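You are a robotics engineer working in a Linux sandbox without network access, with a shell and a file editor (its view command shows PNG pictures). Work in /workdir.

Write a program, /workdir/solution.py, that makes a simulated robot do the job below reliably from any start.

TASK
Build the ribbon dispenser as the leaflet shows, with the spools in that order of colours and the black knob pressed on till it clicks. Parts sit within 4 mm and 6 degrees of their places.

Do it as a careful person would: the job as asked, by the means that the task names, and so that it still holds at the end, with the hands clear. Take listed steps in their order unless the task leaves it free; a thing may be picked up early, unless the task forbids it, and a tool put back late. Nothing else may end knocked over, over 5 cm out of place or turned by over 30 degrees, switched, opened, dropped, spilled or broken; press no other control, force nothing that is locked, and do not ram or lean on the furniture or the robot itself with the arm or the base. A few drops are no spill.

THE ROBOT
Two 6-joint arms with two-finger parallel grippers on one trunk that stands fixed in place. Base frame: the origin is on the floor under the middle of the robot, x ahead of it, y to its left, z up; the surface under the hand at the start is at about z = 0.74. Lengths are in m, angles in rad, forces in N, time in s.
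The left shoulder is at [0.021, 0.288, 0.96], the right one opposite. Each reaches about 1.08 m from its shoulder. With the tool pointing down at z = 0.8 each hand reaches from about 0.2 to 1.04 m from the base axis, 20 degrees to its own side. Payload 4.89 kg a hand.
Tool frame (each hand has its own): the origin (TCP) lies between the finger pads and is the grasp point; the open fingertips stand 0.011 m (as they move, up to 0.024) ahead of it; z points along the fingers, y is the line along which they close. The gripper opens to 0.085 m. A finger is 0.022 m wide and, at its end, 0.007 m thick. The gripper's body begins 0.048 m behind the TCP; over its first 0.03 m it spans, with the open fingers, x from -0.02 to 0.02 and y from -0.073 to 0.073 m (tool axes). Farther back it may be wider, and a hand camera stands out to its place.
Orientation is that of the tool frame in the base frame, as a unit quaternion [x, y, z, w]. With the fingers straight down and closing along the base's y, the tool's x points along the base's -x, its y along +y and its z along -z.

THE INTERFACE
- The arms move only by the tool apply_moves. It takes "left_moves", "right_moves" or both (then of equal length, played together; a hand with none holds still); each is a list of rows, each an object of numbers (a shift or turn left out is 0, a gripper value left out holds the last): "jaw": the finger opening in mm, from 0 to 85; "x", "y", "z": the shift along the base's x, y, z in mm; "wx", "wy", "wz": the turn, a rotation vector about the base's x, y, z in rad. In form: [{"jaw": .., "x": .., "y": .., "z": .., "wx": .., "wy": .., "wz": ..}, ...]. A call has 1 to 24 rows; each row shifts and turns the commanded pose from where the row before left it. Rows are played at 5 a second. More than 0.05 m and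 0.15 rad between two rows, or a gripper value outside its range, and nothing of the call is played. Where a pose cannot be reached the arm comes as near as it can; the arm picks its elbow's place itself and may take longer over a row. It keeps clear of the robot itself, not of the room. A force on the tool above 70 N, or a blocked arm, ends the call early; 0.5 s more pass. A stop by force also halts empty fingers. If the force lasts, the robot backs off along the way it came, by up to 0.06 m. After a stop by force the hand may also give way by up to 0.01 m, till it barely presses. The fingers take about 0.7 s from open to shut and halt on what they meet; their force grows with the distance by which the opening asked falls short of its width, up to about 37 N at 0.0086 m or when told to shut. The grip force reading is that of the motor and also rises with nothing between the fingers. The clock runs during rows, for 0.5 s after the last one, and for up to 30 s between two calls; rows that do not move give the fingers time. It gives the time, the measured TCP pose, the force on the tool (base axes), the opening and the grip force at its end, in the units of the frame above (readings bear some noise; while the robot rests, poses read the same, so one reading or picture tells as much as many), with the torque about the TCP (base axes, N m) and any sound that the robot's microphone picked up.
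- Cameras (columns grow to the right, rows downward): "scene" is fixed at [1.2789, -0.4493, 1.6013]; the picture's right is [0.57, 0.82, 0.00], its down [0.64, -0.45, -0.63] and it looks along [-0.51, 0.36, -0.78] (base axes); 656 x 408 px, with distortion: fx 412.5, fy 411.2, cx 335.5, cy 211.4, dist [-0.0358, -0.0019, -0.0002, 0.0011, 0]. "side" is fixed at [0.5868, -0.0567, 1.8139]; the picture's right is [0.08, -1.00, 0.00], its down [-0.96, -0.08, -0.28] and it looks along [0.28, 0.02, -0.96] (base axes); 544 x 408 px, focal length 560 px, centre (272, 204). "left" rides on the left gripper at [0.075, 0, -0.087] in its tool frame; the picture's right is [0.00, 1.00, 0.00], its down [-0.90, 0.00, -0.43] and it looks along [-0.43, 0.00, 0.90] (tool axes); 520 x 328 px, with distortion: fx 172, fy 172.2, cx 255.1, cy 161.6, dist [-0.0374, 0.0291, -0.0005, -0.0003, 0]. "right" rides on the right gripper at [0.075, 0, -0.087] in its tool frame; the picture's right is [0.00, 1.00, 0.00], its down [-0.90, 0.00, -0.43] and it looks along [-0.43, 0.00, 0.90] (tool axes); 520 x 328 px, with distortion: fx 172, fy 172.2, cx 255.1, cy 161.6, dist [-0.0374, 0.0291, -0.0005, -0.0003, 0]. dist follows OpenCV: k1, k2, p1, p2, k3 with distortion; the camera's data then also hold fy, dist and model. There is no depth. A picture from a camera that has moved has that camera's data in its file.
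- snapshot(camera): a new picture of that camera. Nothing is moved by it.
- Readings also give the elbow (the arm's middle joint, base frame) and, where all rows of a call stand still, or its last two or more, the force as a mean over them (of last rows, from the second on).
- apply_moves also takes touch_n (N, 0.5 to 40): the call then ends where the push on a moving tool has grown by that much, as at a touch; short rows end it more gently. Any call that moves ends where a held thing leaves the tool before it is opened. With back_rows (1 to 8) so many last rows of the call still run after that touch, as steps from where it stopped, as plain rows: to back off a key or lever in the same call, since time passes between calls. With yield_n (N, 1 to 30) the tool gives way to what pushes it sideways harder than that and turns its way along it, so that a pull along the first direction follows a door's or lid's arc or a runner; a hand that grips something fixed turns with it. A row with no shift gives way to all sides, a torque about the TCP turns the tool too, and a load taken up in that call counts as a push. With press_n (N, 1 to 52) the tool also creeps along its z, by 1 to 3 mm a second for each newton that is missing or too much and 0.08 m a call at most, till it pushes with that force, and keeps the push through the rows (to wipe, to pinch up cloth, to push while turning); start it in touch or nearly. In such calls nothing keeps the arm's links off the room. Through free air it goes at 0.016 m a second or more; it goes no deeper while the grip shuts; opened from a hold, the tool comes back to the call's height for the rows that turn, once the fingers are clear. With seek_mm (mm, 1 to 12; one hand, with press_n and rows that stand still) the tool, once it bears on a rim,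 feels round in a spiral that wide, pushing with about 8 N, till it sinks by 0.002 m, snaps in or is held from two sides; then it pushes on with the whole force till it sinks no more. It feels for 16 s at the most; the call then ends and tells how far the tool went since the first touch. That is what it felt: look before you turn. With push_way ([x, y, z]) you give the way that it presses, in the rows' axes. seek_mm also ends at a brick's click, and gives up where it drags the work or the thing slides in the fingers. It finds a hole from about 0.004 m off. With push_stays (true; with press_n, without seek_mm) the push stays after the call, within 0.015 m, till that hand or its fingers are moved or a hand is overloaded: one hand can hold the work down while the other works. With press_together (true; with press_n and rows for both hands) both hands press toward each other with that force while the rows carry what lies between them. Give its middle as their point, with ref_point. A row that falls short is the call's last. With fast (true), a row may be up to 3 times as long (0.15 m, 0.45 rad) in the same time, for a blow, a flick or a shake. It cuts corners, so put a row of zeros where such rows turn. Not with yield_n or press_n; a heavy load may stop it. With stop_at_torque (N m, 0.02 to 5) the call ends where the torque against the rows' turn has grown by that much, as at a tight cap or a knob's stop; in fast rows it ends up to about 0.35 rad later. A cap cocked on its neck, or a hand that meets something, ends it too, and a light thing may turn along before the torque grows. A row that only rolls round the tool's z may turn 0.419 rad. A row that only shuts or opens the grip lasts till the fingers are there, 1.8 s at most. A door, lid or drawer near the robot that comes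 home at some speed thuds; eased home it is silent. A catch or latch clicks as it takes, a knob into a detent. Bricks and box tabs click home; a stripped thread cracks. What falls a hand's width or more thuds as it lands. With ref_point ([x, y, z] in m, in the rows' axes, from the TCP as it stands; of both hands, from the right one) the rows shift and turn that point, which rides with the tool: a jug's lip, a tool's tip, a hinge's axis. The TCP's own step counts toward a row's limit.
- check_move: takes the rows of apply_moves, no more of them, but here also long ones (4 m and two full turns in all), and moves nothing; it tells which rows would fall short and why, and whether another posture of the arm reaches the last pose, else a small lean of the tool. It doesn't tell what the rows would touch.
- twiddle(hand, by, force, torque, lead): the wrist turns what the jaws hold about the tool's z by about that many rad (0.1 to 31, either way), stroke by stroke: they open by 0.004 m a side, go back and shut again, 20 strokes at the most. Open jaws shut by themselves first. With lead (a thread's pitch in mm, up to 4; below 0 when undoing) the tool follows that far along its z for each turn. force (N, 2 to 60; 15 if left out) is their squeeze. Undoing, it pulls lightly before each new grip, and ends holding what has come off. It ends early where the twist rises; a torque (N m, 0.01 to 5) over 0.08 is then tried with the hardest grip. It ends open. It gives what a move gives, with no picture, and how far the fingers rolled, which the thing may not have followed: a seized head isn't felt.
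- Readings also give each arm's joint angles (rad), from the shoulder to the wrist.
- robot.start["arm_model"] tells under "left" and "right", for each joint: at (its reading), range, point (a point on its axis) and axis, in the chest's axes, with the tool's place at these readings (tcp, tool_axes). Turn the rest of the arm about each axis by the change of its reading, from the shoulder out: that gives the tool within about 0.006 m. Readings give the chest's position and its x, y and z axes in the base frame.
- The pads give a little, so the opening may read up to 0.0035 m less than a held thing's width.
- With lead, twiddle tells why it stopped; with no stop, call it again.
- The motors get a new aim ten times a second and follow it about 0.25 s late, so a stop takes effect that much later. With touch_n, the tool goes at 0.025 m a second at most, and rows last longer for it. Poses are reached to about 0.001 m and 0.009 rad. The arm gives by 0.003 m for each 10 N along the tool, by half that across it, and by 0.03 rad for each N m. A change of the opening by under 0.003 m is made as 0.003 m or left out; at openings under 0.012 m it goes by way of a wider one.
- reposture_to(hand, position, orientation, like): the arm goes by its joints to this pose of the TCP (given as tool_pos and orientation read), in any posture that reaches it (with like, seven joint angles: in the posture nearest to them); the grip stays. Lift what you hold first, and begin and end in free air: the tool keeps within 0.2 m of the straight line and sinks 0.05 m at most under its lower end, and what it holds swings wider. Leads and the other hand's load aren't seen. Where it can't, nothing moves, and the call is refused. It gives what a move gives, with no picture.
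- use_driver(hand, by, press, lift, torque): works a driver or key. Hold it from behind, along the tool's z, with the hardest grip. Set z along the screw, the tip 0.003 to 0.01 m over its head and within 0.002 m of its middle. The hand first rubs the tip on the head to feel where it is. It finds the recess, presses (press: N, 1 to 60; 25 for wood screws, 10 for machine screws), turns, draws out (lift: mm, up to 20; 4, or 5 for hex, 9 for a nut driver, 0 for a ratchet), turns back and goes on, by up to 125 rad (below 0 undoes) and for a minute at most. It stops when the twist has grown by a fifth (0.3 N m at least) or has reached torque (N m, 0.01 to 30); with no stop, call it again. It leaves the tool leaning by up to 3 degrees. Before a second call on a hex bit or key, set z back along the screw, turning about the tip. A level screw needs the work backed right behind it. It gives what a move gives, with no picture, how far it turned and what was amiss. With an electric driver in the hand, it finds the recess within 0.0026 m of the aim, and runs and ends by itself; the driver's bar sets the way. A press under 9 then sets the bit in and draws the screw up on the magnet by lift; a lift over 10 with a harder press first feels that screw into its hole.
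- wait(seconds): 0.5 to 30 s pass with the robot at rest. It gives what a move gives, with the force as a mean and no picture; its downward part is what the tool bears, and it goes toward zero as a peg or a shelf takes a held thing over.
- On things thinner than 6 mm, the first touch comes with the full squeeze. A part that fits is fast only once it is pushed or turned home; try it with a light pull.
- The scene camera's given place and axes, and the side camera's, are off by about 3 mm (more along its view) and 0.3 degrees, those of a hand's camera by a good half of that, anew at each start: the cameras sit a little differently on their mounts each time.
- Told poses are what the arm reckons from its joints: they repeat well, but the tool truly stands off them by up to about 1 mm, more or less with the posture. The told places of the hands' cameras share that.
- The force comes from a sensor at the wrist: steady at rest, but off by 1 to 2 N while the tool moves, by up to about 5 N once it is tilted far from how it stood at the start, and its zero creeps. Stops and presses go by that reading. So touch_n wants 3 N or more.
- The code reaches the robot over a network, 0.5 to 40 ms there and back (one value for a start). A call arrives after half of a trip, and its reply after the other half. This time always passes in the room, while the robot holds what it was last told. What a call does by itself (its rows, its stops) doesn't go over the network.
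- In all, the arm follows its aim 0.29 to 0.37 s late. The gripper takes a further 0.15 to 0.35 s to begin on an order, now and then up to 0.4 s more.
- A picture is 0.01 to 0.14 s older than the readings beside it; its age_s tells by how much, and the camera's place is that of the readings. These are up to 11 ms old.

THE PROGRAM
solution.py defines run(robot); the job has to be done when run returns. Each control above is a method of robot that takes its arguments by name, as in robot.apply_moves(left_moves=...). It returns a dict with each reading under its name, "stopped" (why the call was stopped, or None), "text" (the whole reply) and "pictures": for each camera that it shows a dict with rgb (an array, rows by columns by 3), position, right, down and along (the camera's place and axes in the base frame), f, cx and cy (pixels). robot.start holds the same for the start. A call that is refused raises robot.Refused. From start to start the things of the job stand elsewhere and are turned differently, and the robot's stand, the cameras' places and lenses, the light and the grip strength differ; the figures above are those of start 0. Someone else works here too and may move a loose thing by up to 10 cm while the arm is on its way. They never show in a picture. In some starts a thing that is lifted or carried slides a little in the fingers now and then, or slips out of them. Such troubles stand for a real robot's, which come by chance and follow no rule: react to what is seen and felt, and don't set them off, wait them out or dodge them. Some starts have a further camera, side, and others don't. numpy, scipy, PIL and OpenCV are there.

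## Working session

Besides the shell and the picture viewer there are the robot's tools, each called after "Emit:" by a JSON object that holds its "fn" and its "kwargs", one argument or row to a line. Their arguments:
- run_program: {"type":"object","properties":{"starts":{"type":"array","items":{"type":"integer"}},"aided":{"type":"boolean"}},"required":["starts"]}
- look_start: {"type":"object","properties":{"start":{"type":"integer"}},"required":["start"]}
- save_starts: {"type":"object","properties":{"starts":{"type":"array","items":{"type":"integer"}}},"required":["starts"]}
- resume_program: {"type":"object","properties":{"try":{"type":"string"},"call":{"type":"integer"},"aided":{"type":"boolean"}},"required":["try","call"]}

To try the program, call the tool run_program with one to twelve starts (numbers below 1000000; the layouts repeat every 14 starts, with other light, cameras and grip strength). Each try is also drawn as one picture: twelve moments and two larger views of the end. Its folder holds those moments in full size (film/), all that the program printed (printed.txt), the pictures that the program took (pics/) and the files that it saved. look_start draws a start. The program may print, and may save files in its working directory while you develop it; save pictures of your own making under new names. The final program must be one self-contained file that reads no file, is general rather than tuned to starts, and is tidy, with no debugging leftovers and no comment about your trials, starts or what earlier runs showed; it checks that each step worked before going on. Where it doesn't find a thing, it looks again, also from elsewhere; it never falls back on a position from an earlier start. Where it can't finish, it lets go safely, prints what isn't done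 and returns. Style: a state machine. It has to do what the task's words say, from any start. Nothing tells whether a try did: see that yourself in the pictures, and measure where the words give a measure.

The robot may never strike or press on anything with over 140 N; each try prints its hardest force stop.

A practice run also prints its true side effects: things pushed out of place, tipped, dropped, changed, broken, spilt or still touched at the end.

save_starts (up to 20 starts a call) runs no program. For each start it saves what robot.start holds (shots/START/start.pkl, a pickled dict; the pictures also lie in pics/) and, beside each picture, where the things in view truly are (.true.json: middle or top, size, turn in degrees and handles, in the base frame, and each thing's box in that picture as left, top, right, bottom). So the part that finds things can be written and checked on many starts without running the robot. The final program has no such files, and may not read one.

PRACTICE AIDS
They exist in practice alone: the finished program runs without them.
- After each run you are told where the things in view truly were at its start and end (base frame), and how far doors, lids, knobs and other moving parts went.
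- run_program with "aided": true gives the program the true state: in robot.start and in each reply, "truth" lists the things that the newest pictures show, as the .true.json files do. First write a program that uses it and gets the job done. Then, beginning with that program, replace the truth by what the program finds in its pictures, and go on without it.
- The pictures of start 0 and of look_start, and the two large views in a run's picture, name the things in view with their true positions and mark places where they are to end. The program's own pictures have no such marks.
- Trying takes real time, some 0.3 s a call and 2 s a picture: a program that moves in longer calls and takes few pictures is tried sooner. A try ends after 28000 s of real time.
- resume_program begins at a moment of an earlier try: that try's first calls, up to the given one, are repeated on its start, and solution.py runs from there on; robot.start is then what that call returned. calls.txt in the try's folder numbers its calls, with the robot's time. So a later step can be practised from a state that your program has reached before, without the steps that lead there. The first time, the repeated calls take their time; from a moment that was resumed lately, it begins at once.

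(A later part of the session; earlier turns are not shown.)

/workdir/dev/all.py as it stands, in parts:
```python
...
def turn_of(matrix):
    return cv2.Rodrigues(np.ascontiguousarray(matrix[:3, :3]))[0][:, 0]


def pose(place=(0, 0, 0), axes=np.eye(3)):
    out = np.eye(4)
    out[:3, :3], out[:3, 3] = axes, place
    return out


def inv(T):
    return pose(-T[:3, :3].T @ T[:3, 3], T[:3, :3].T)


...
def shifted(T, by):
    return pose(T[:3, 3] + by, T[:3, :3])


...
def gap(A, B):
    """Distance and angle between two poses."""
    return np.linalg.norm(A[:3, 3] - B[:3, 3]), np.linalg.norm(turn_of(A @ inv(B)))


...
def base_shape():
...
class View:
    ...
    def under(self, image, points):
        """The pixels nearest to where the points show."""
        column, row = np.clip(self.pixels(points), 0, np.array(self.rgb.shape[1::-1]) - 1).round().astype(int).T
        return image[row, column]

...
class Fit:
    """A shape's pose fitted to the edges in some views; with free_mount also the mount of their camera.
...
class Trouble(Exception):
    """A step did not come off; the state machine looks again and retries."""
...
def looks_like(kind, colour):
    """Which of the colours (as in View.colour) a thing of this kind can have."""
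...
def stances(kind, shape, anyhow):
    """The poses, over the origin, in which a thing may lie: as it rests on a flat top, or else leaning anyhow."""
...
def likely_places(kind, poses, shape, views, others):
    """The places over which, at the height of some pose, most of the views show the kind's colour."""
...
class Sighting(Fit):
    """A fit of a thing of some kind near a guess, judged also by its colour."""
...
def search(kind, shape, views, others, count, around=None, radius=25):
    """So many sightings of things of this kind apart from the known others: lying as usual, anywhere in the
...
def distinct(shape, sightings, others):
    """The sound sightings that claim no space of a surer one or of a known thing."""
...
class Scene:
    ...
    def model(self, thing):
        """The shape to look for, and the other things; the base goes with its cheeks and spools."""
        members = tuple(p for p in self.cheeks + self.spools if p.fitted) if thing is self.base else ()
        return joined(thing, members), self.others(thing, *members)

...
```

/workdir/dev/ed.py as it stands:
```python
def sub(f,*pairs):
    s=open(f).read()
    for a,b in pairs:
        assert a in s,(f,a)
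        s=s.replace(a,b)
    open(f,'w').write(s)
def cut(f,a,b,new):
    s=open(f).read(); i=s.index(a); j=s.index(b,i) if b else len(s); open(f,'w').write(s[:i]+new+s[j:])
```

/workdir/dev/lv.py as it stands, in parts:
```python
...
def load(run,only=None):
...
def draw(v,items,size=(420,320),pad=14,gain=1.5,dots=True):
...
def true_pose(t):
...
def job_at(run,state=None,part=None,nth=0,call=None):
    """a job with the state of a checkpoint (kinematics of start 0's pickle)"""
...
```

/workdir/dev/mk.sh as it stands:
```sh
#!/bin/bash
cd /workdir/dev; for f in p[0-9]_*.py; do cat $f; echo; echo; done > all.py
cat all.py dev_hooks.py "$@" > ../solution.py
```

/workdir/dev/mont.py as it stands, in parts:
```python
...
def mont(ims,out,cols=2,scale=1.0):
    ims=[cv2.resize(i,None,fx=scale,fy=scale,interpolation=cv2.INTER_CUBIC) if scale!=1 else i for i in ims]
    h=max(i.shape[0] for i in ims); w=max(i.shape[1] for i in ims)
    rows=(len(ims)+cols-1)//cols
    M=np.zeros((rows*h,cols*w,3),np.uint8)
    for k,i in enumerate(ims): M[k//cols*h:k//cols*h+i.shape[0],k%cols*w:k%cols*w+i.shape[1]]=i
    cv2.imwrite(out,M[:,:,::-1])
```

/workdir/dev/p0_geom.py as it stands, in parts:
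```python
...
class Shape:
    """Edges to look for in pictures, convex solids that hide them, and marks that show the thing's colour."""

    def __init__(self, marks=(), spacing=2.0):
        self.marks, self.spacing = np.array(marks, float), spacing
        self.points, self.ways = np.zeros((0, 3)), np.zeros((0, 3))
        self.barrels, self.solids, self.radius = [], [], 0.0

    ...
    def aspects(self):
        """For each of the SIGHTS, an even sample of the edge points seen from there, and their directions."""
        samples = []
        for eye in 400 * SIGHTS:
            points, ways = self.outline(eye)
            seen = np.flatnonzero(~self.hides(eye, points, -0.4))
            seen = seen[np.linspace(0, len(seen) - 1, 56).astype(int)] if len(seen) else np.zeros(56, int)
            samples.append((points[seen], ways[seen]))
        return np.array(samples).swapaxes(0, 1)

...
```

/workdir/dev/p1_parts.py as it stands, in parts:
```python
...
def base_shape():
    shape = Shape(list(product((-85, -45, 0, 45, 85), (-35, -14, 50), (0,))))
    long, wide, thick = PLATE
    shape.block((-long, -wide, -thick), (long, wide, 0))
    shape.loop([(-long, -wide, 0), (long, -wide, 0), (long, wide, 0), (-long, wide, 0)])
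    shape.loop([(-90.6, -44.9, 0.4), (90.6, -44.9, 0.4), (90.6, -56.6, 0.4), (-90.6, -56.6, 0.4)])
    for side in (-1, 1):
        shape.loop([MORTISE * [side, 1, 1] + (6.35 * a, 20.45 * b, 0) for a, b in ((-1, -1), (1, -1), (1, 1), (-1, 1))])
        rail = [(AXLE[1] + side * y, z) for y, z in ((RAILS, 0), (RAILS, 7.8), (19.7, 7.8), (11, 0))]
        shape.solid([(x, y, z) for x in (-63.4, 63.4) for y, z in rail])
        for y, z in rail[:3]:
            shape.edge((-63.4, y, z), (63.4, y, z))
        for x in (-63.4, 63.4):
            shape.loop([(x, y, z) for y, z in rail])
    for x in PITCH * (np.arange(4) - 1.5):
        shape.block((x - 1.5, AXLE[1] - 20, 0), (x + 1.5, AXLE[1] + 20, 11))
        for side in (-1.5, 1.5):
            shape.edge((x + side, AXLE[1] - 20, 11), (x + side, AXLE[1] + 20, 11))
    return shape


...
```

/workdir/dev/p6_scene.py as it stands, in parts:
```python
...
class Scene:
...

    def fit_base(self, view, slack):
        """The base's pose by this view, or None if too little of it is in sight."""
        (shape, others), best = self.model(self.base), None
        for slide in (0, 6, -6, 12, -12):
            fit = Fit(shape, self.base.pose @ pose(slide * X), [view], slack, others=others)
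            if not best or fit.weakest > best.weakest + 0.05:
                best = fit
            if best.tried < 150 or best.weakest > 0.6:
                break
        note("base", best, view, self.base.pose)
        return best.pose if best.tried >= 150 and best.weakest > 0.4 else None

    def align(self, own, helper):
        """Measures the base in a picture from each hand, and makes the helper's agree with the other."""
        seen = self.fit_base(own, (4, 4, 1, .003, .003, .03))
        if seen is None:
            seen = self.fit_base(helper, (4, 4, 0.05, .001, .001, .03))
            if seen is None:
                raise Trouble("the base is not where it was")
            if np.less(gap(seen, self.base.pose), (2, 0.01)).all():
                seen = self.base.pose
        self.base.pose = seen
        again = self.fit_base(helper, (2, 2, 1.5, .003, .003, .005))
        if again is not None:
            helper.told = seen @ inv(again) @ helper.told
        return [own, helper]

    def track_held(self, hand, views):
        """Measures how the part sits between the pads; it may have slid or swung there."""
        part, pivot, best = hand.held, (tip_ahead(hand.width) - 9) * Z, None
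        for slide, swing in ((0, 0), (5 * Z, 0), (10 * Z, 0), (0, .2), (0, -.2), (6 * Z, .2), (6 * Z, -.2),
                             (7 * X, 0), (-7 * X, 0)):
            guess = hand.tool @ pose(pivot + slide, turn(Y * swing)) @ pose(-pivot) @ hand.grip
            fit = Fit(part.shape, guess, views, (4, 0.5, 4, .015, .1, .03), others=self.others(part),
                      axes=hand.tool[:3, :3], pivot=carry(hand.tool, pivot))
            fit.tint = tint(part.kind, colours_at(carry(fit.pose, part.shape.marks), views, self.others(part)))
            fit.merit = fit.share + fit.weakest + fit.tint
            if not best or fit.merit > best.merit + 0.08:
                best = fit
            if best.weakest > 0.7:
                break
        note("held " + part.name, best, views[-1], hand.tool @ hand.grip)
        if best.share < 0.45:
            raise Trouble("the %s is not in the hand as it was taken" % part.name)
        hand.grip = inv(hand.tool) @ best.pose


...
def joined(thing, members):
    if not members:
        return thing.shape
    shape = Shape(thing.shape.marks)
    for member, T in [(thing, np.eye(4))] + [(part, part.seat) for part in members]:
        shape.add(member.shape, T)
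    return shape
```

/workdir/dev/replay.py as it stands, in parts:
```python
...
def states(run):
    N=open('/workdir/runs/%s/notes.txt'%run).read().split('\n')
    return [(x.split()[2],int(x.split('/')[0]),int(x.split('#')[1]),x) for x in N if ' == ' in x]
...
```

View /workdir/v/a.png

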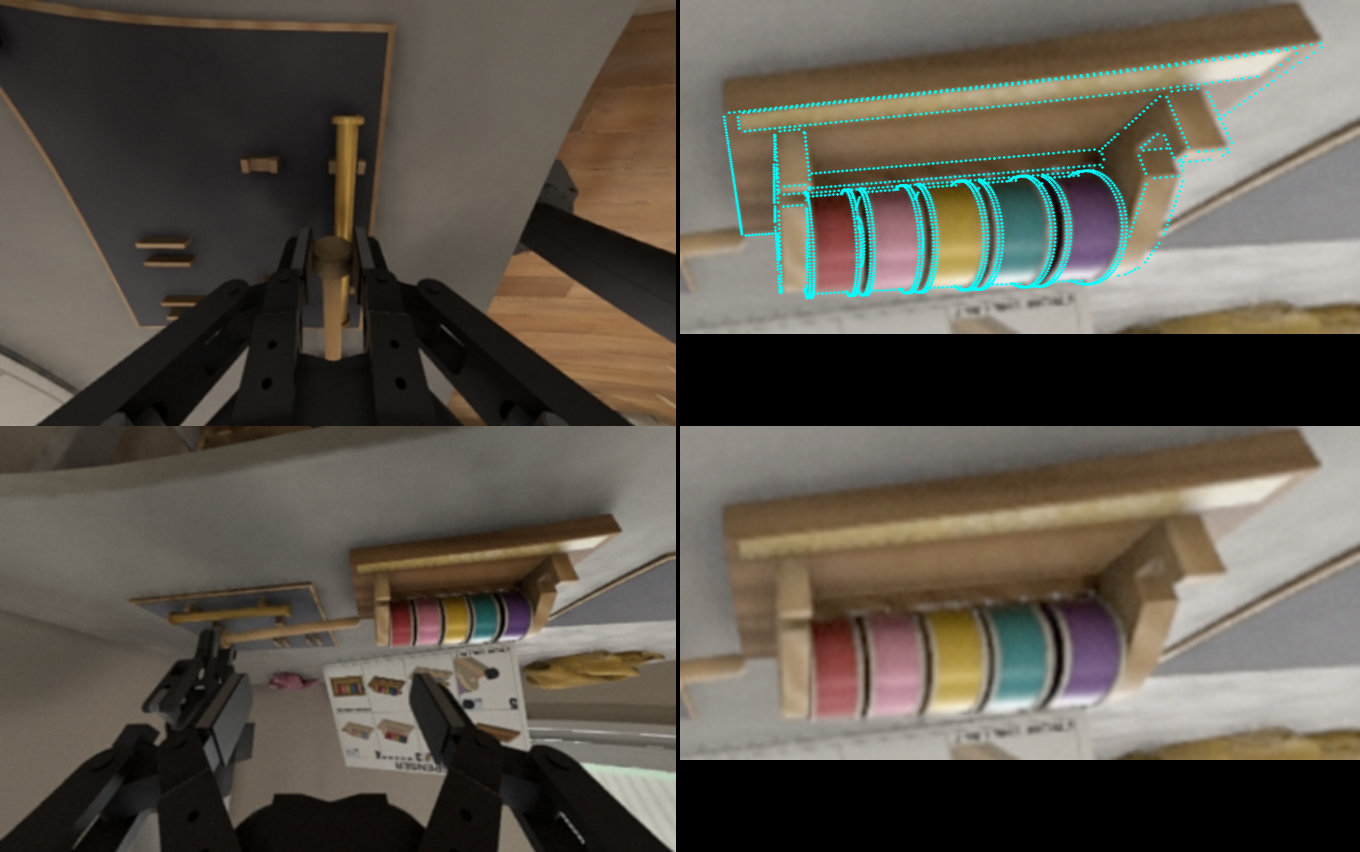

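```bash
cd /workdir/dev && cat > t14.py <<'E'
from t11 import *
run='015_start112'; job=job_at(run,'FIT',call=682); V=load(run,[233,234]); sh,_=job.scene.model(job.base)
v=V[234]; B=job.base.pose; print(B[:3,:3]*100, v.mount[:3,3], turn_of(v.mount)*1e3)
for name,slack,re in(('now',(4, 4, 0.05, .001, .001, .03),(5,3,2,1.5)),('narrow',(4, 4, 0.05, .001, .001, .03),(2,1.5)),('z',(4, 4, 1, .003, .003, .03),(5,3,2,1.5)),('free',(4, 4, 4, .03, .03, .03),(5,3,2,1.5))):
  for d in((0,0,0),(3,0,0),(-3,0,0),(0,0,2),(0,0,-2)):
    f=Fit(sh,shifted(B,d),[v],slack,re); print(name,d,'%.2f %.2f'%(f.share,f.weakest),f.pose[:3,3],np.degrees(turn_of(f.pose@inv(B))))
E
./py t14.py; grep -e "confirm base" -e " base s" ../runs/015_start112/notes.txt | cut -c1-120 | awk 'NR%3==0' | tail -32
```

```text
[[   1.4  100.    -0.4]
 [-100.     1.4    0.3]
 [   0.3    0.4  100. ]] [ 0.6 -2.1  1.2] [-4.8  3.2 -4.1]
now (0, 0, 0) 0.55 0.36 [763.8 -53.4 760.2] [-0.1  0.   0.1]
now (3, 0, 0) 0.55 0.37 [763.9 -53.5 760.2] [-0.1 -0.   0.1]
now (-3, 0, 0) 0.55 0.36 [763.8 -53.4 760.2] [-0.1  0.   0.2]
now (0, 0, 2) 0.51 0.30 [761.1 -54.2 762.3] [-0.   0.  -0.1]
now (0, 0, -2) 0.66 0.63 [766.3 -52.5 758.3] [-0.   0.   0.6]
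narrow (0, 0, 0) 0.56 0.40 [764.  -54.4 760.3] [-0.1 -0.   0.1]
narrow (3, 0, 0) 0.37 0.23 [769.1 -53.3 760.3] [-0.   0.  -0.4]
narrow (-3, 0, 0) 0.54 0.39 [763.8 -53.7 760.2] [-0.1 -0.   0.1]
narrow (0, 0, 2) 0.35 0.22 [766.  -53.6 762.3] [ 0.   0.  -1.3]
narrow (0, 0, -2) 0.62 0.53 [766.3 -53.1 758.3] [-0.   0.   0.4]
z (0, 0, 0) 0.69 0.62 [767.2 -52.  757.6] [-0.   0.1  0.7]
z (3, 0, 0) 0.69 0.62 [767.2 -52.  757.7] [-0.   0.1  0.7]
z (-3, 0, 0) 0.68 0.62 [767.1 -52.  757.7] [-0.   0.1  0.7]
z (0, 0, 2) 0.69 0.64 [767.  -52.1 757.8] [-0.1  0.1  0.7]
z (0, 0, -2) 0.68 0.61 [767.3 -51.9 757.5] [0.  0.1 0.8]
free (0, 0, 0) 0.69 0.62 [767.1 -52.  757.6] [-0.   0.2  0.7]
free (3, 0, 0) 0.69 0.62 [767.2 -52.  757.5] [-0.   0.2  0.7]
free (-3, 0, 0) 0.69 0.62 [767.1 -52.  757.6] [-0.   0.2  0.7]
free (0, 0, 2) 0.69 0.62 [767.1 -52.  757.6] [-0.1  0.2  0.7]
free (0, 0, -2) 0.69 0.62 [767.2 -52.  757.5] [-0.   0.2  0.7]
32/8 base s0.58 w0.16 n1092 at [837.6 -18.8 760.7] v9 d [-0.1  0.2  0. ] [ 0.1 -0.1 -0. ]
154/13 confirm base s0.60 w0.37 t0.9 n1334 at [763.7 -31.8 758.9] v45 d [-0.7  0.1  1.9] [-0.1  0.3 -0. ]
257/21 confirm base s0.72 w0.49 t1.0 n1871 at [766.7 -57.1 760.4] v76 d [ 0.4  0.7 -0.1] [0.3 0.4 0.2]
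315/52 base s0.88 w0.73 n791 at [766.6 -58.7 760. ] v84 d [ 0.3 -0.4 -0.5] [-0.2 -0.1 -0. ]
325/54 base s0.73 w0.61 n676 at [766.3 -57.  760. ] v87 d [-0.1  1.4 -0.6] [-0.2  0.   0.4]
356/58 base s0.88 w0.81 n886 at [766.4 -57.6 761.1] v95 d [-0.4  0.1  0. ] [0.1 0.  0.1]
368/62 base s0.80 w0.49 n977 at [765.6 -57.2 758.5] v98 d [-0.8  0.6 -2.6] [-0.4  0.1  0.2]
426/67 base s0.92 w0.62 n649 at [766.4 -57.6 760.1] v108 d [ 0.1  0.3 -0.1] [-0.1 -0.1 -0. ]
437/70 base s0.70 w0.59 n912 at [766.6 -57.6 759.3] v111 d [ 0.3  0.1 -1.5] [-0.3  0.2  0.4]
555/86 base s0.74 w0.52 n672 at [766.  -57.4 759. ] v134 d [-0.5  0.4 -1. ] [ 0.1 -0.   0.3]
561/88 base s0.85 w0.80 n934 at [766.8 -57.9 760.3] v137 d [ 0.1 -0.8  0.5] [ 0.1  0.  -0.5]
620/92 base s0.93 w0.89 n683 at [766.4 -57.9 760. ] v147 d [-0.  -0.9  0.6] [ 0.1 -0.2 -0.2]
624/93 base s0.73 w0.67 n973 at [766.7 -57.9 758.5] v150 d [-0.  -0.4 -2.5] [-0.4  0.1  0.3]
682/99 confirm base s0.62 w0.51 t0.8 n2815 at [766.4 -57.  759.7] v164 d [-0.   0.4 -0.9] [0.2 0.4 0. ]
743/108 base s0.69 w0.60 n1161 at [766.6 -57.8 757.8] v176 d [ 0.1 -0.4 -2.8] [-0.5  0.2  0.1]
759/111 base s0.74 w0.70 n1315 at [766.6 -57.3 760.3] v179 d [-0.  -0.2 -0.3] [0.1 0.  0.2]
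837/121 confirm base s0.67 w0.66 t0.9 n4049 at [766.1 -57.8 760.3] v197 d [-0.5 -0.8  0.6] [-0.2 -0.2 -0. ]
900/131 base s0.68 w0.63 n893 at [765.8 -57.3 760.6] v207 d [-0.1  0.3 -0.2] [0.1 0.  0.1]
910/136 base s0.63 w0.60 n1502 at [766.8 -56.9 758. ] v210 d [ 0.9  0.7 -2.3] [-0.4  0.3  0.3]
977/143 confirm base s0.58 w0.47 t0.8 n3073 at [766.8 -53.6 758.9] v224 d [ 0.9  4.  -1.4] [0.6 0.3 0.9]
1026/161 base s0.55 w0.36 n1183 at [763.8 -53.4 760.2] v234 d [-2.9  0.8 -0.1] [-0.1  0.   0.1]
1099/170 base s0.00 w0.00 n0 at [766.8 -54.3 760.2] v250 d [-0.  0.  0.] [-0. -0.  0.]
1152/179 confirm base s0.68 w0.63 t0.8 n4514 at [766.7 -54.1 760.2] v261 d [ 0.3 -0.8  0.6] [-0.3 -0.4 -0.3]
1249/253 confirm base s0.58 w0.43 t0.9 n4407 at [766.4 -54.3 759.7] v275 d [-0.2 -0.3 -0.5] [-0.2  0.3 -0.2]
1288/261 base s0.55 w0.34 n1174 at [762.3 -54.2 760.2] v285 d [-4.4 -0.1 -0.1] [-0.1  0.  -0.2]
```

```bash
cd /workdir/dev && cat > t15.py <<'E'
from t11 import *
from replay import states
L=pickle.load(open('/workdir/runs/015_start112/log.pkl','rb')); last=None
for k,l in enumerate(L):
    t=[(x['centre'],x['yaw']) for x in l['truth'] or [] if 'dispenser' in x['name']]
    if t and t!=last: print(k,l['read']['t'],t); last=t
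for d in sorted(glob.glob('/workdir/runs/01[345]_*')):
    run=d.split('/')[-1]; st=[s for s in states(run) if s[0]=='FIT' and 'spindle' in s[3]]
    if not st: continue
    N=open(d+'/notes.txt').read().split(st[0][3])[1].split('\n'); vs=[int(re.search(r' v(\d+)',n).group(1)) for n in N if ' base s' in n][:2]
    if len(vs)<2: continue
    job=job_at(run,'FIT',call=st[0][2]); v=load(run,vs)[vs[1]]; sh,_=job.scene.model(job.base); B=job.base.pose; out=[]
    for slack in((4, 4, 0.05, .001, .001, .03),(4, 4, 1, .003, .003, .03)):
        f=Fit(sh,B,[v],slack); out.append('%.2f %.2f %s %.0f'%(f.share,f.weakest,f.pose[:3,3]-B[:3,3],turn_of(f.pose@inv(B))[2]*1e3))
    print(run,*out,sep=' | ')
E
./py t15.py
```

```text
0 0.0 [([0.86, -0.036, 0.755], -37.0)]
10 47.6 [([0.765, -0.058, 0.755], -90.0)]
216 939.1 [([0.765, -0.054, 0.755], -89.0)]
013_start14 | 0.65 0.62 [ 0.8  0.4 -0. ] -10 | 0.66 0.64 [ 1.5  0.8 -0.8] -5
013_start16 | 0.66 0.63 [-0.6 -0.2  0. ] -14 | 0.66 0.63 [-0.6 -0.2 -0. ] -12
013_start17 | 0.69 0.65 [-0.  -0.8 -0.1] -11 | 0.73 0.71 [ 1.  -0.2 -1.2] -2
013_start18 | 0.65 0.58 [ 0.4 -1.1 -0.1] -14 | 0.73 0.71 [ 1.9 -0.2 -1.5] -4
013_start19 | 0.70 0.65 [0.2 0.6 0. ] -1 | 0.70 0.66 [-0.2  0.5  0.2] -3
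013_start20 | 0.68 0.63 [ 2.1 -1.5  0. ] -4 | 0.69 0.63 [ 1.7 -1.7  0.3] -7
013_start22 | 0.58 0.54 [-0.4 -1.3 -0.1] -6 | 0.62 0.58 [ 0.8 -0.7 -1.2] -2
013_start25 | 0.72 0.69 [ 0.8 -0.7  0. ] -7 | 0.72 0.69 [ 0.5 -0.8  0.1] -7
013_start26 | 0.71 0.64 [-0.3 -1.1 -0. ] -8 | 0.72 0.68 [ 0.7 -0.7 -0.8] -6
014_start101 | 0.77 0.68 [ 0.1 -0.8 -0. ] 4 | 0.77 0.68 [ 0.1 -0.8 -0.1] 4
014_start104 | 0.73 0.65 [ 1.  -0.1 -0. ] 6 | 0.74 0.65 [ 1.  -0.3 -0. ] 6
014_start105 | 0.76 0.67 [ 0.2 -1.1  0. ] 2 | 0.77 0.67 [ 0.3 -1.2  0.3] 2
014_start106 | 0.74 0.69 [0.4 0.4 0.1] 3 | 0.75 0.66 [0.5 0.2 0.7] 3
014_start108 | 0.74 0.64 [ 0.1 -0.1  0. ] 2 | 0.74 0.65 [ 0.1 -0.1 -0. ] 2
014_start110 | 0.79 0.70 [-0.2 -1.   0. ] 1 | 0.79 0.70 [-0.2 -0.9  0.2] 1
014_start111 | 0.70 0.69 [1.7 0.5 0. ] -7 | 0.71 0.69 [1.  0.3 0.5] -5
015_start112 | 0.52 0.37 [-2.5  3.4 -0.1] 13 | 0.68 0.60 [ 1.2  5.3 -2.9] 22
015_start113 | 0.66 0.58 [ 0.7 -0.5 -0. ] 5 | 0.65 0.55 [ 0.7 -0.5 -0.3] 5
015_start115 | 0.81 0.73 [ 0.8 -0.4 -0. ] 1 | 0.82 0.74 [ 0.8 -0.4 -0.5] 1
015_start116 | 0.66 0.58 [-0.1 -0.4 -0. ] -1 | 0.66 0.59 [-0.2 -0.2 -0.4] -0
015_start117 | 0.74 0.64 [-0.7 -0.3 -0.1] -2 | 0.77 0.66 [-0.7 -0.2 -1. ] -1
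015_start118 | 0.77 0.67 [-0.1 -0.1  0. ] 2 | 0.81 0.68 [-0.  -0.4  0.5] 1
015_start119 | 0.73 0.70 [-1.1 -1.5 -0. ] -11 | 0.76 0.73 [ 0.1 -0.9 -0.8] -5
015_start120 | 0.68 0.55 [ 0.2 -1.  -0. ] 0 | 0.69 0.62 [ 0.1 -0.8 -0.4] -1
015_start121 | 0.77 0.70 [ 0.1 -1.   0. ] 2 | 0.77 0.69 [ 0.1 -1.1  0. ] 2
015_start122 | 0.77 0.68 [-0.2 -0.   0. ] 1 | 0.80 0.70 [-0.1 -0.2  0.6] 0
015_start123 | 0.71 0.68 [2.  0.2 0. ] -10 | 0.70 0.67 [ 1.3 -0.1  0.4] -10
```

```bash
cd /workdir/runs && awk -F/ '$1>=895 && $1<945' 015_start112/notes.txt | cut -c1-200; cd ../dev; cat > t14.py <<'E'
from t11 import *
L=pickle.load(open('/workdir/runs/015_start112/log.pkl','rb'))
for k in range(208,218): print(k,L[k]['read']['t'],L[k]['cam'],[(x['centre'],x['yaw']) for x in L[k]['truth'] or [] if 'dispenser' in x['name']], np.array(L[k]['read']['left_tool_pos'])*1e3,np.array(L[k]['read']['right_tool_pos'])*1e3)
E
./py t14.py; ls ../runs/015_start112; sed -n 630,642p ../runs/015_start112/calls.txt | cut -c1-200
```

```text
895/130    settle [ 0.9 -1.8 -0.6]
896/130    settle [ 0.4 -1.  -0.3]
896/130    settle [ 0.4  0.7 -0.4]
897/130    settle [-0.3  0.2  0.8]
898/130    settle [-0.4  0.  -0.3]
900/131 base s0.68 w0.63 n893 at [765.8 -57.3 760.6] v207 d [-0.1  0.3 -0.2] [0.1 0.  0.1]
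900/131 base s0.63 w0.61 n1361 at [766.5 -56.9 758.3] v208 d [ 0.7  0.3 -2.3] [-0.4  0.2  0.2]
900/133 held spool 5 s0.76 w0.65 t1.0 n185 at [ 782.3 -108.6  801.8] v208 d [-0.2 -0.7 -0.3] [-0.3 -0.   0.1]
904/133    settle [ 1.1 -1.3 -0.1]
904/133    settle [ 0.6 -0.9 -0. ]
905/133    settle [-0.1  0.2 -0. ]
905/133 over [ 0.1 -0.2 15.2] [-0.5 -4.3  0.5]
907/133 push 8 0.4 [ 0.4 -0.   0.4] [-0.2  0.   1.9]
910/133 == CHECK spool 5 #617
910/135 base s0.68 w0.60 n1288 at [765.9 -57.6 760.3] v209 d [ 0.1 -0.3 -0.3] [-0.  -0.1 -0.1]
910/136 base s0.63 w0.60 n1502 at [766.8 -56.9 758. ] v210 d [ 0.9  0.7 -2.3] [-0.4  0.3  0.3]
910/136 confirm right cheek s0.88 w0.82 t1.0 n146 at [ 766.4 -128.4  760.1] v210 d [-0.3 -0.4 -0.2] [ 0.7  0.5 -0. ]
910/136 confirm spool 1 s0.59 w0.57 t1.0 n386 at [783.6  -5.1 786.6] v210 d [ 0.9  0.1 -0.1] [-0.1 -0.1 -0.7]
910/136 confirm spool 2 s0.68 w0.46 t1.0 n378 at [782.8 -31.6 787.5] v210 d [ 0.  -0.3  0.8] [0.1 0.  0.8]
910/136 confirm spool 3 s0.65 w0.45 t0.9 n376 at [782.3 -56.9 787.3] v210 d [-0.5  0.6  0.6] [ 1.4 -0.4 -0.4]
910/137 confirm spool 4 s0.62 w0.43 t0.9 n294 at [782.4 -84.2 786.7] v210 d [-0.4 -0.4 -0. ] [-1.5 -0.2 -0.3]
910/137 confirm spool 5 s0.65 w0.50 t0.9 n269 at [ 782.2 -107.2  786.3] v210 d [-0.7  2.8 -0.4] [ 4.9 -0.  -0. ]
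910/137 == NEXT spool 5 #619
910/137 == INSPECT spindle #619
924/137 confirm guide bar s0.88 w0.80 t1.0 n636 at [ 780.2 -312.4  760.6] v213 d [-0.2 -0.3 -2.9] [-1.3  8.1 -0.3]
924/138 confirm spindle s0.90 w0.79 t1.0 n685 at [ 834.7 -312.5  760.4] v213 d [ 0.1 -0.6 -1.4] [-1.7  0.6 -0.6]
924/138 == TAKE spindle #626
924/138 choose fit right
926/138 spindle s0.96 w0.91 n234 at [ 834.9 -311.   760.4] v214 d [0.2 1.5 0. ] [ 1.5 -0.  -0.1]
928/138 spindle s0.91 w0.79 n442 at [ 835.1 -310.5  760.5] v215 d [0.1 0.5 0.1] [ 0.5 -0.   0. ]
929/138    settle [ 0.9 -0.1  0.1]
932/138 closed spindle 23.0 [0.  0.4 0.5] [-0.2  0.8  0.4] lean 2
933/138 == FIT spindle #634
939/138 base s0.00 w0.00 n0 at [765.9 -57.6 760.3] v216 d [-0.   0.1  0. ] [-0. -0.  0.]
939/141 base s0.52 w0.37 n1119 at [763.4 -54.2 760.2] v217 d [-2.5  3.4 -0.1] [-0.1  0.   0.8]
939/141 TROUBLE the base is not where it was
939/141 == RECOVER spindle #638
208 900.4 left [([0.765, -0.058, 0.755], -90.0)] [674.8 -48.6 898.7] [ 782.8 -107.1  811.5]
209 910.0 right [([0.765, -0.058, 0.755], -90.0)] [674.9 -48.7 898.7] [ 783.1 -108.1  841.8]
210 910.0 left [([0.765, -0.058, 0.755], -90.0)] [674.9 -48.7 898.7] [ 783.1 -108.1  841.8]
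211 919.2 right [([0.765, -0.058, 0.755], -90.0)] [409.6 389.2 997.8] [ 840.4 -319.8  863.8]
212 921.4 right [([0.765, -0.058, 0.755], -90.0)] [409.6 389.3 997.8] [ 811.5 -315.9  861.3]
213 923.6 right [([0.765, -0.058, 0.755], -90.0)] [409.5 389.4 997.8] [ 838.1 -303.6  863.9]
214 926.0 right [([0.765, -0.058, 0.755], -90.0)] [409.5 389.3 997.8] [ 833.3 -403.1  856.5]
215 927.8 right [([0.765, -0.058, 0.755], -90.0)] [409.5 389.4 997.8] [ 833.9 -402.7  805.8]
216 939.1 right [([0.765, -0.054, 0.755], -89.0)] [ 659.1 -162.3  877.2] [ 782.9 -327.8  802.4]
217 939.1 left [([0.765, -0.054, 0.755], -89.0)] [ 659.1 -162.3  877.2] [ 782.9 -327.8  802.4]
calls.txt
ckpt.pkl
film
film.png
log.pkl
notes.txt
pics
printed.txt
rgb.bin
solution.py
630 927.8 s snapshot
631 928.6 s apply_moves
632 930.4 s apply_moves
633 931.8 s apply_moves
634 933.0 s apply_moves
635 935.7 s apply_moves
636 939.1 s apply_moves
637 939.1 s snapshot
638 939.1 s snapshot
639 945.3 s apply_moves
640 946.5 s apply_moves
641 949.8 s apply_moves
642 951.9 s apply_moves
```

```bash
cd /workdir/dev && python3 - <<'E'
from ed import *
cut('p6_scene.py','    def align(self, own, helper):','    def track_held(',
'''    def align(self, own, helper):
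        """Measures the base in a picture from each hand, and makes the helper's agree with the other."""
        seen = self.fit_base(own)
        if seen is not None:
            self.base.pose = seen
        again = self.fit_base(helper)
        if again is None and seen is None:
            raise Trouble("the base is not where it was")
        if again is not None:
            level = shifted(again, (self.base.pose - again)[2, 3] * Z)
            if seen is None and np.greater(gap(level, self.base.pose), (3, 0.02)).any():
                self.base.pose = level
            helper.told = self.base.pose @ inv(again) @ helper.told
        return [own, helper]

''')
sub('p6_scene.py',("def fit_base(self, view, slack):","def fit_base(self, view):"),
("[view], slack, others=others)","[view], (4, 4, 1, .003, .003, .03), others=others)"))
E
./mk.sh e9.py; cat > t16.py <<'E'
from replay import *
runs=sorted(d.split('/')[-1] for d in glob.glob('/workdir/runs/01[3-9]_*'))
if len(sys.argv)>2: runs=[r for r in runs if r.split('start')[1] in sys.argv[2].split(',')]
else: runs=runs[int(sys.argv[1])::2]
for run in runs:
    st=states(run); k=1
    L=pickle.load(open('/workdir/runs/%s/log.pkl'%run,'rb')); times=np.array([l['read']['t'] for l in L])
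    vs=np.flatnonzero((times>st[k][1]+.5)&(times<st[k+1][1]+.6)).tolist(); V=load(run,vs); V=[V[i] for i in vs]
    R=[v for v in V if v.log['cam']=='right']; t=[x for v in R for x in v.log['truth'] if 'dispenser' in x['name']][0]; T=true_pose(t)[1]
    sh=base_shape(); t0=time.process_time(); S=search('base',sh,R,[],10); t0=time.process_time()-t0
    f=lambda s:'%.2f/%.2f(%.0f,%.0f,%.0f)'%(s.share,s.weakest,*(inv(T)@s.pose)[:2,3],np.degrees(gap(T,s.pose)[1]))
    D=distinct(sh,S,[]); ok=D and gap(T,D[0].pose)[0]<8 and gap(T,D[0].pose)[1]<.1
    print(run[4:],'ok' if ok else 'BAD','true',f(Sighting('base',sh,T,R,[],(5,3,2,1.5))),'%.0fs'%t0,*[f(s) for s in S[:(3 if ok else 10)]],flush=True)
E
(./py t16.py 0 > /tmp/a0 & ./py t16.py 1 > /tmp/a1; wait); cat /tmp/a0 /tmp/a1 | sort
```

```text
start100 ok true 0.82/0.81(-1,-1,0) 6s 0.82/0.81(-1,-1,0) 0.44/0.33(-0,-6,180) 0.28/0.19(32,-5,5)
start101 ok true 0.87/0.80(2,-2,0) 5s 0.87/0.80(2,-2,0) 0.54/0.39(2,-2,179) 0.61/0.54(54,-1,1)
start102 ok true 0.82/0.64(-3,-2,1) 6s 0.82/0.65(-3,-2,1) 0.39/0.33(-3,-6,179) 0.65/0.32(-31,-2,1)
start103 ok true 0.84/0.80(0,4,0) 6s 0.84/0.81(0,4,0) 0.43/0.35(0,0,180) 0.55/0.22(31,3,0)
start104 ok true 0.83/0.75(-3,-3,0) 6s 0.83/0.75(-3,-3,0) 0.50/0.44(-3,-8,180) 0.50/0.21(-56,-3,1)
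start105 BAD true 0.63/0.49(-2,-1,0) 5s 0.51/0.25(6,-0,1) 0.33/0.25(-3,9,178) 0.43/0.24(-51,-1,0) 0.26/0.23(28,4,176) 0.34/0.19(-30,2,180) 0.27/0.22(28,-16,1) 0.36/0.10(60,-1,0)
start106 ok true 0.88/0.86(1,0,0) 5s 0.88/0.86(1,0,0) 0.49/0.39(1,-3,179) 0.53/0.29(29,1,0)
start107 ok true 0.74/0.62(1,4,0) 5s 0.74/0.63(1,4,0) 0.43/0.34(1,-12,180) 0.48/0.28(27,2,0)
start108 BAD true 0.72/0.65(4,0,0) 5s 0.51/0.25(15,0,0) 0.33/0.15(15,0,180) 0.42/0.15(55,1,0) 0.22/0.13(-11,-6,6)
start109 ok true 0.76/0.36(3,-1,0) 4s 0.77/0.42(2,-1,0) 0.50/0.45(4,-0,180) 0.61/0.29(-27,-1,0)
start110 ok true 0.80/0.50(-2,-3,0) 6s 0.80/0.50(-2,-3,0) 0.46/0.25(-1,-7,180) 0.53/0.23(26,-1,1)
start111 ok true 0.76/0.73(2,1,0) 5s 0.76/0.73(2,1,0) 0.52/0.48(2,1,180) 0.42/0.32(-47,1,0)
start112 BAD true 0.82/0.79(-1,-1,0) 6s 0.47/0.33(-1,-9,2) 0.43/0.35(-1,-15,180) 0.60/0.33(-27,-1,0) 0.34/0.21(-33,-7,179) 0.46/0.22(-79,-1,0) 0.41/0.22(51,-1,1) 0.28/0.14(-80,-5,177) 0.20/0.14(-61,-27,23) 0.28/0.12(50,-3,180)
start113 ok true 0.67/0.43(0,-0,0) 5s 0.67/0.43(0,-0,0) 0.50/0.41(-1,-0,180) 0.41/0.19(52,-0,0)
start114 ok true 0.79/0.68(2,-4,0) 7s 0.79/0.68(2,-4,0) 0.45/0.33(2,-7,179) 0.51/0.18(33,-4,1)
start115 ok true 0.72/0.49(2,2,1) 5s 0.71/0.47(2,2,1) 0.49/0.35(2,2,179) 0.54/0.44(54,4,1)
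start116 ok true 0.80/0.63(-1,-1,0) 5s 0.80/0.63(-1,-1,0) 0.39/0.28(-3,-6,179) 0.62/0.37(-31,-1,0)
start117 ok true 0.74/0.55(3,-0,0) 6s 0.74/0.55(3,-0,0) 0.39/0.30(4,-3,179) 0.51/0.28(-40,0,0)
start118 ok true 0.87/0.81(1,-3,0) 7s 0.87/0.81(1,-3,0) 0.50/0.47(1,-13,180) 0.51/0.22(52,-3,1)
start119 BAD true 0.68/0.63(-1,-1,0) 5s 0.52/0.22(6,-1,1) 0.36/0.23(-1,12,179) 0.43/0.24(-50,-1,1) 0.39/0.13(31,2,179) 0.37/0.22(-30,1,179) 0.42/0.20(57,-0,1)
start120 ok true 0.73/0.42(1,-1,0) 5s 0.71/0.42(1,-2,0) 0.45/0.37(1,-3,180) 0.44/0.22(27,-2,1)
start121 ok true 0.83/0.77(1,-0,0) 5s 0.83/0.77(1,-0,0) 0.39/0.27(1,-9,180) 0.58/0.29(27,-1,0)
start122 BAD true 0.85/0.66(-2,2,1) 5s 0.30/0.21(31,-0,3) 0.27/0.05(-2,-16,0) 0.22/0.12(40,-0,179) 0.19/0.11(24,17,178)
start123 ok true 0.76/0.38(-1,-0,0) 4s 0.76/0.38(-1,-0,0) 0.50/0.30(-1,0,180) 0.60/0.30(-29,-0,0)
start14 ok true 0.86/0.82(-2,2,0) 7s 0.86/0.82(-2,2,0) 0.47/0.41(-2,-2,179) 0.61/0.21(-28,2,0)
start16 ok true 0.78/0.74(-0,2,0) 6s 0.78/0.74(-0,2,0) 0.44/0.33(1,-2,179) 0.50/0.31(-50,2,0)
start17 ok true 0.85/0.81(3,-1,1) 5s 0.85/0.81(3,-1,1) 0.50/0.32(3,1,180) 0.57/0.50(55,-0,0)
start18 ok true 0.81/0.57(-2,1,0) 6s 0.81/0.57(-2,1,0) 0.35/0.24(-3,-2,179) 0.62/0.39(-31,2,0)
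start19 ok true 0.82/0.78(-0,1,0) 6s 0.82/0.78(-0,1,0) 0.40/0.27(-0,-3,179) 0.46/0.20(-45,1,0)
start20 ok true 0.81/0.72(1,-1,1) 6s 0.81/0.72(1,-1,1) 0.40/0.32(1,-15,180) 0.36/0.20(49,-7,1)
start22 ok true 0.85/0.82(1,-1,0) 4s 0.85/0.82(1,-1,0) 0.50/0.43(1,-5,180) 0.56/0.42(27,-1,0)
start25 ok true 0.74/0.57(1,0,0) 5s 0.74/0.57(1,0,0) 0.46/0.39(1,0,180) 0.57/0.24(-28,0,0)
start26 ok true 0.87/0.79(-1,-1,0) 7s 0.87/0.78(-1,-1,0) 0.51/0.42(0,-4,180) 0.54/0.27(-51,-1,0)
start27 ok true 0.85/0.79(0,-1,0) 5s 0.85/0.79(0,-1,0) 0.55/0.52(0,-1,180) 0.50/0.36(-49,-1,0)
```

```bash
cd /workdir/dev && python3 - <<'E'
from ed import *
sub('p0_geom.py',("def __init__(self, marks=(), spacing=2.0):\n        self.marks, self.spacing = np.array(marks, float), spacing","def __init__(self, marks=(), spacing=2.0, samples=56):\n        self.marks, self.spacing, self.samples = np.array(marks, float), spacing, samples"),
("np.linspace(0, len(seen) - 1, 56).astype(int)] if len(seen) else np.zeros(56, int)","np.linspace(0, len(seen) - 1, self.samples).astype(int)] if len(seen) else [0] * self.samples"))
sub('p1_parts.py',("(-35, -14, 50), (0,))))","(-35, -14, 50), (0,))), samples=240)"))
sub('p6_scene.py',("shape = Shape(thing.shape.marks)","shape = Shape(thing.shape.marks, samples=thing.shape.samples)"))
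E
./mk.sh e9.py; ./py t16.py 0 105,108,112,119,122,109,120
```

```text
start105 BAD true 0.63/0.49(-2,-1,0) 10s 0.50/0.46(28,-1,0) 0.39/0.27(-2,6,4) 0.38/0.26(-1,33,180) 0.30/0.23(-28,4,5) 0.33/0.21(28,-1,180) 0.31/0.23(28,33,180) 0.35/0.15(60,1,2) 0.32/0.13(-40,0,179) 0.43/0.27(-55,-1,0) 0.24/0.15(-26,28,171)
start108 BAD true 0.72/0.65(4,0,0) 8s 0.51/0.25(15,0,0) 0.33/0.15(15,0,180) 0.22/0.13(-11,-6,6) 0.22/0.07(245,62,33) 0.21/0.11(302,99,32)
start109 ok true 0.76/0.36(3,-1,0) 8s 0.77/0.42(2,-1,0) 0.61/0.29(-27,-1,0) 0.31/0.17(-31,-2,180)
start112 BAD true 0.82/0.79(-1,-1,0) 11s 0.57/0.46(-1,-13,1) 0.60/0.33(-27,-1,0) 0.43/0.35(-1,-15,180) 0.34/0.21(-33,-7,179) 0.54/0.25(-53,-1,0) 0.41/0.22(51,-1,1) 0.47/0.22(-79,-1,0) 0.27/0.13(49,-4,179) 0.20/0.06(74,-229,53) 0.32/0.19(-85,-3,179)
start119 BAD true 0.68/0.63(-1,-1,0) 11s 0.52/0.21(6,-1,1) 0.36/0.22(-1,12,179) 0.33/0.26(-24,3,2) 0.43/0.25(-50,-1,1) 0.39/0.13(31,2,179) 0.37/0.11(63,-0,1) 0.23/0.15(27,31,174) 0.37/0.22(-30,1,179) 0.22/0.12(-24,31,174) 0.25/0.20(-1,23,6)
start120 ok true 0.73/0.42(1,-1,0) 9s 0.72/0.42(1,-1,0) 0.45/0.37(1,-3,180) 0.45/0.35(27,-4,1)
start122 BAD true 0.85/0.66(-2,2,1) 8s 0.52/0.18(34,2,1) 0.25/0.15(31,-0,179) 0.31/0.23(-2,-14,179) 0.43/0.16(59,2,1)
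```

```bash
cd /workdir/dev && cat > t17.py <<'E'
from replay import *
ims=[]
for run in('014_start105','014_start108','015_start112','015_start122'):
    st=states(run); k=1
    L=pickle.load(open('/workdir/runs/%s/log.pkl'%run,'rb')); times=np.array([l['read']['t'] for l in L])
    vs=np.flatnonzero((times>st[k][1]+.5)&(times<st[k+1][1]+.6)).tolist(); V=load(run,vs); V=[V[i] for i in vs]
    R=[v for v in V if v.log['cam']=='right']; t=[x for v in R for x in v.log['truth'] if 'dispenser' in x['name']][0]; T=true_pose(t)[1]
    sh=base_shape(); poses=stances('base',sh,False); places=likely_places('base',poses,sh,R,[])
    print(run,len(places),np.linalg.norm(places[:,:2]-T[:2,3],axis=1).min(),[round(float(v.under(cv2.blur(looks_like('vivid',v.colour).astype(np.float32),(23,23)),T[None,:3,3])[0]),2) for v in R])
    ims+=[draw(v,[(sh,T)],size=(330,240),dots=False) for v in R]
mont(ims,'/workdir/v/a.png',4)
E
./py t17.py
```

```text
014_start105 1197 11.0 [1.0, 1.0, 1.0, 0.87]
014_start108 1162 11.045361017187261 [1.0, 1.0, 1.0, 0.85]
015_start112 1305 11.313708498984761 [1.0, 0.81, 1.0, 0.75]
015_start122 1129 15.811388300841896 [1.0, 1.0, 1.0, 0.93]
```

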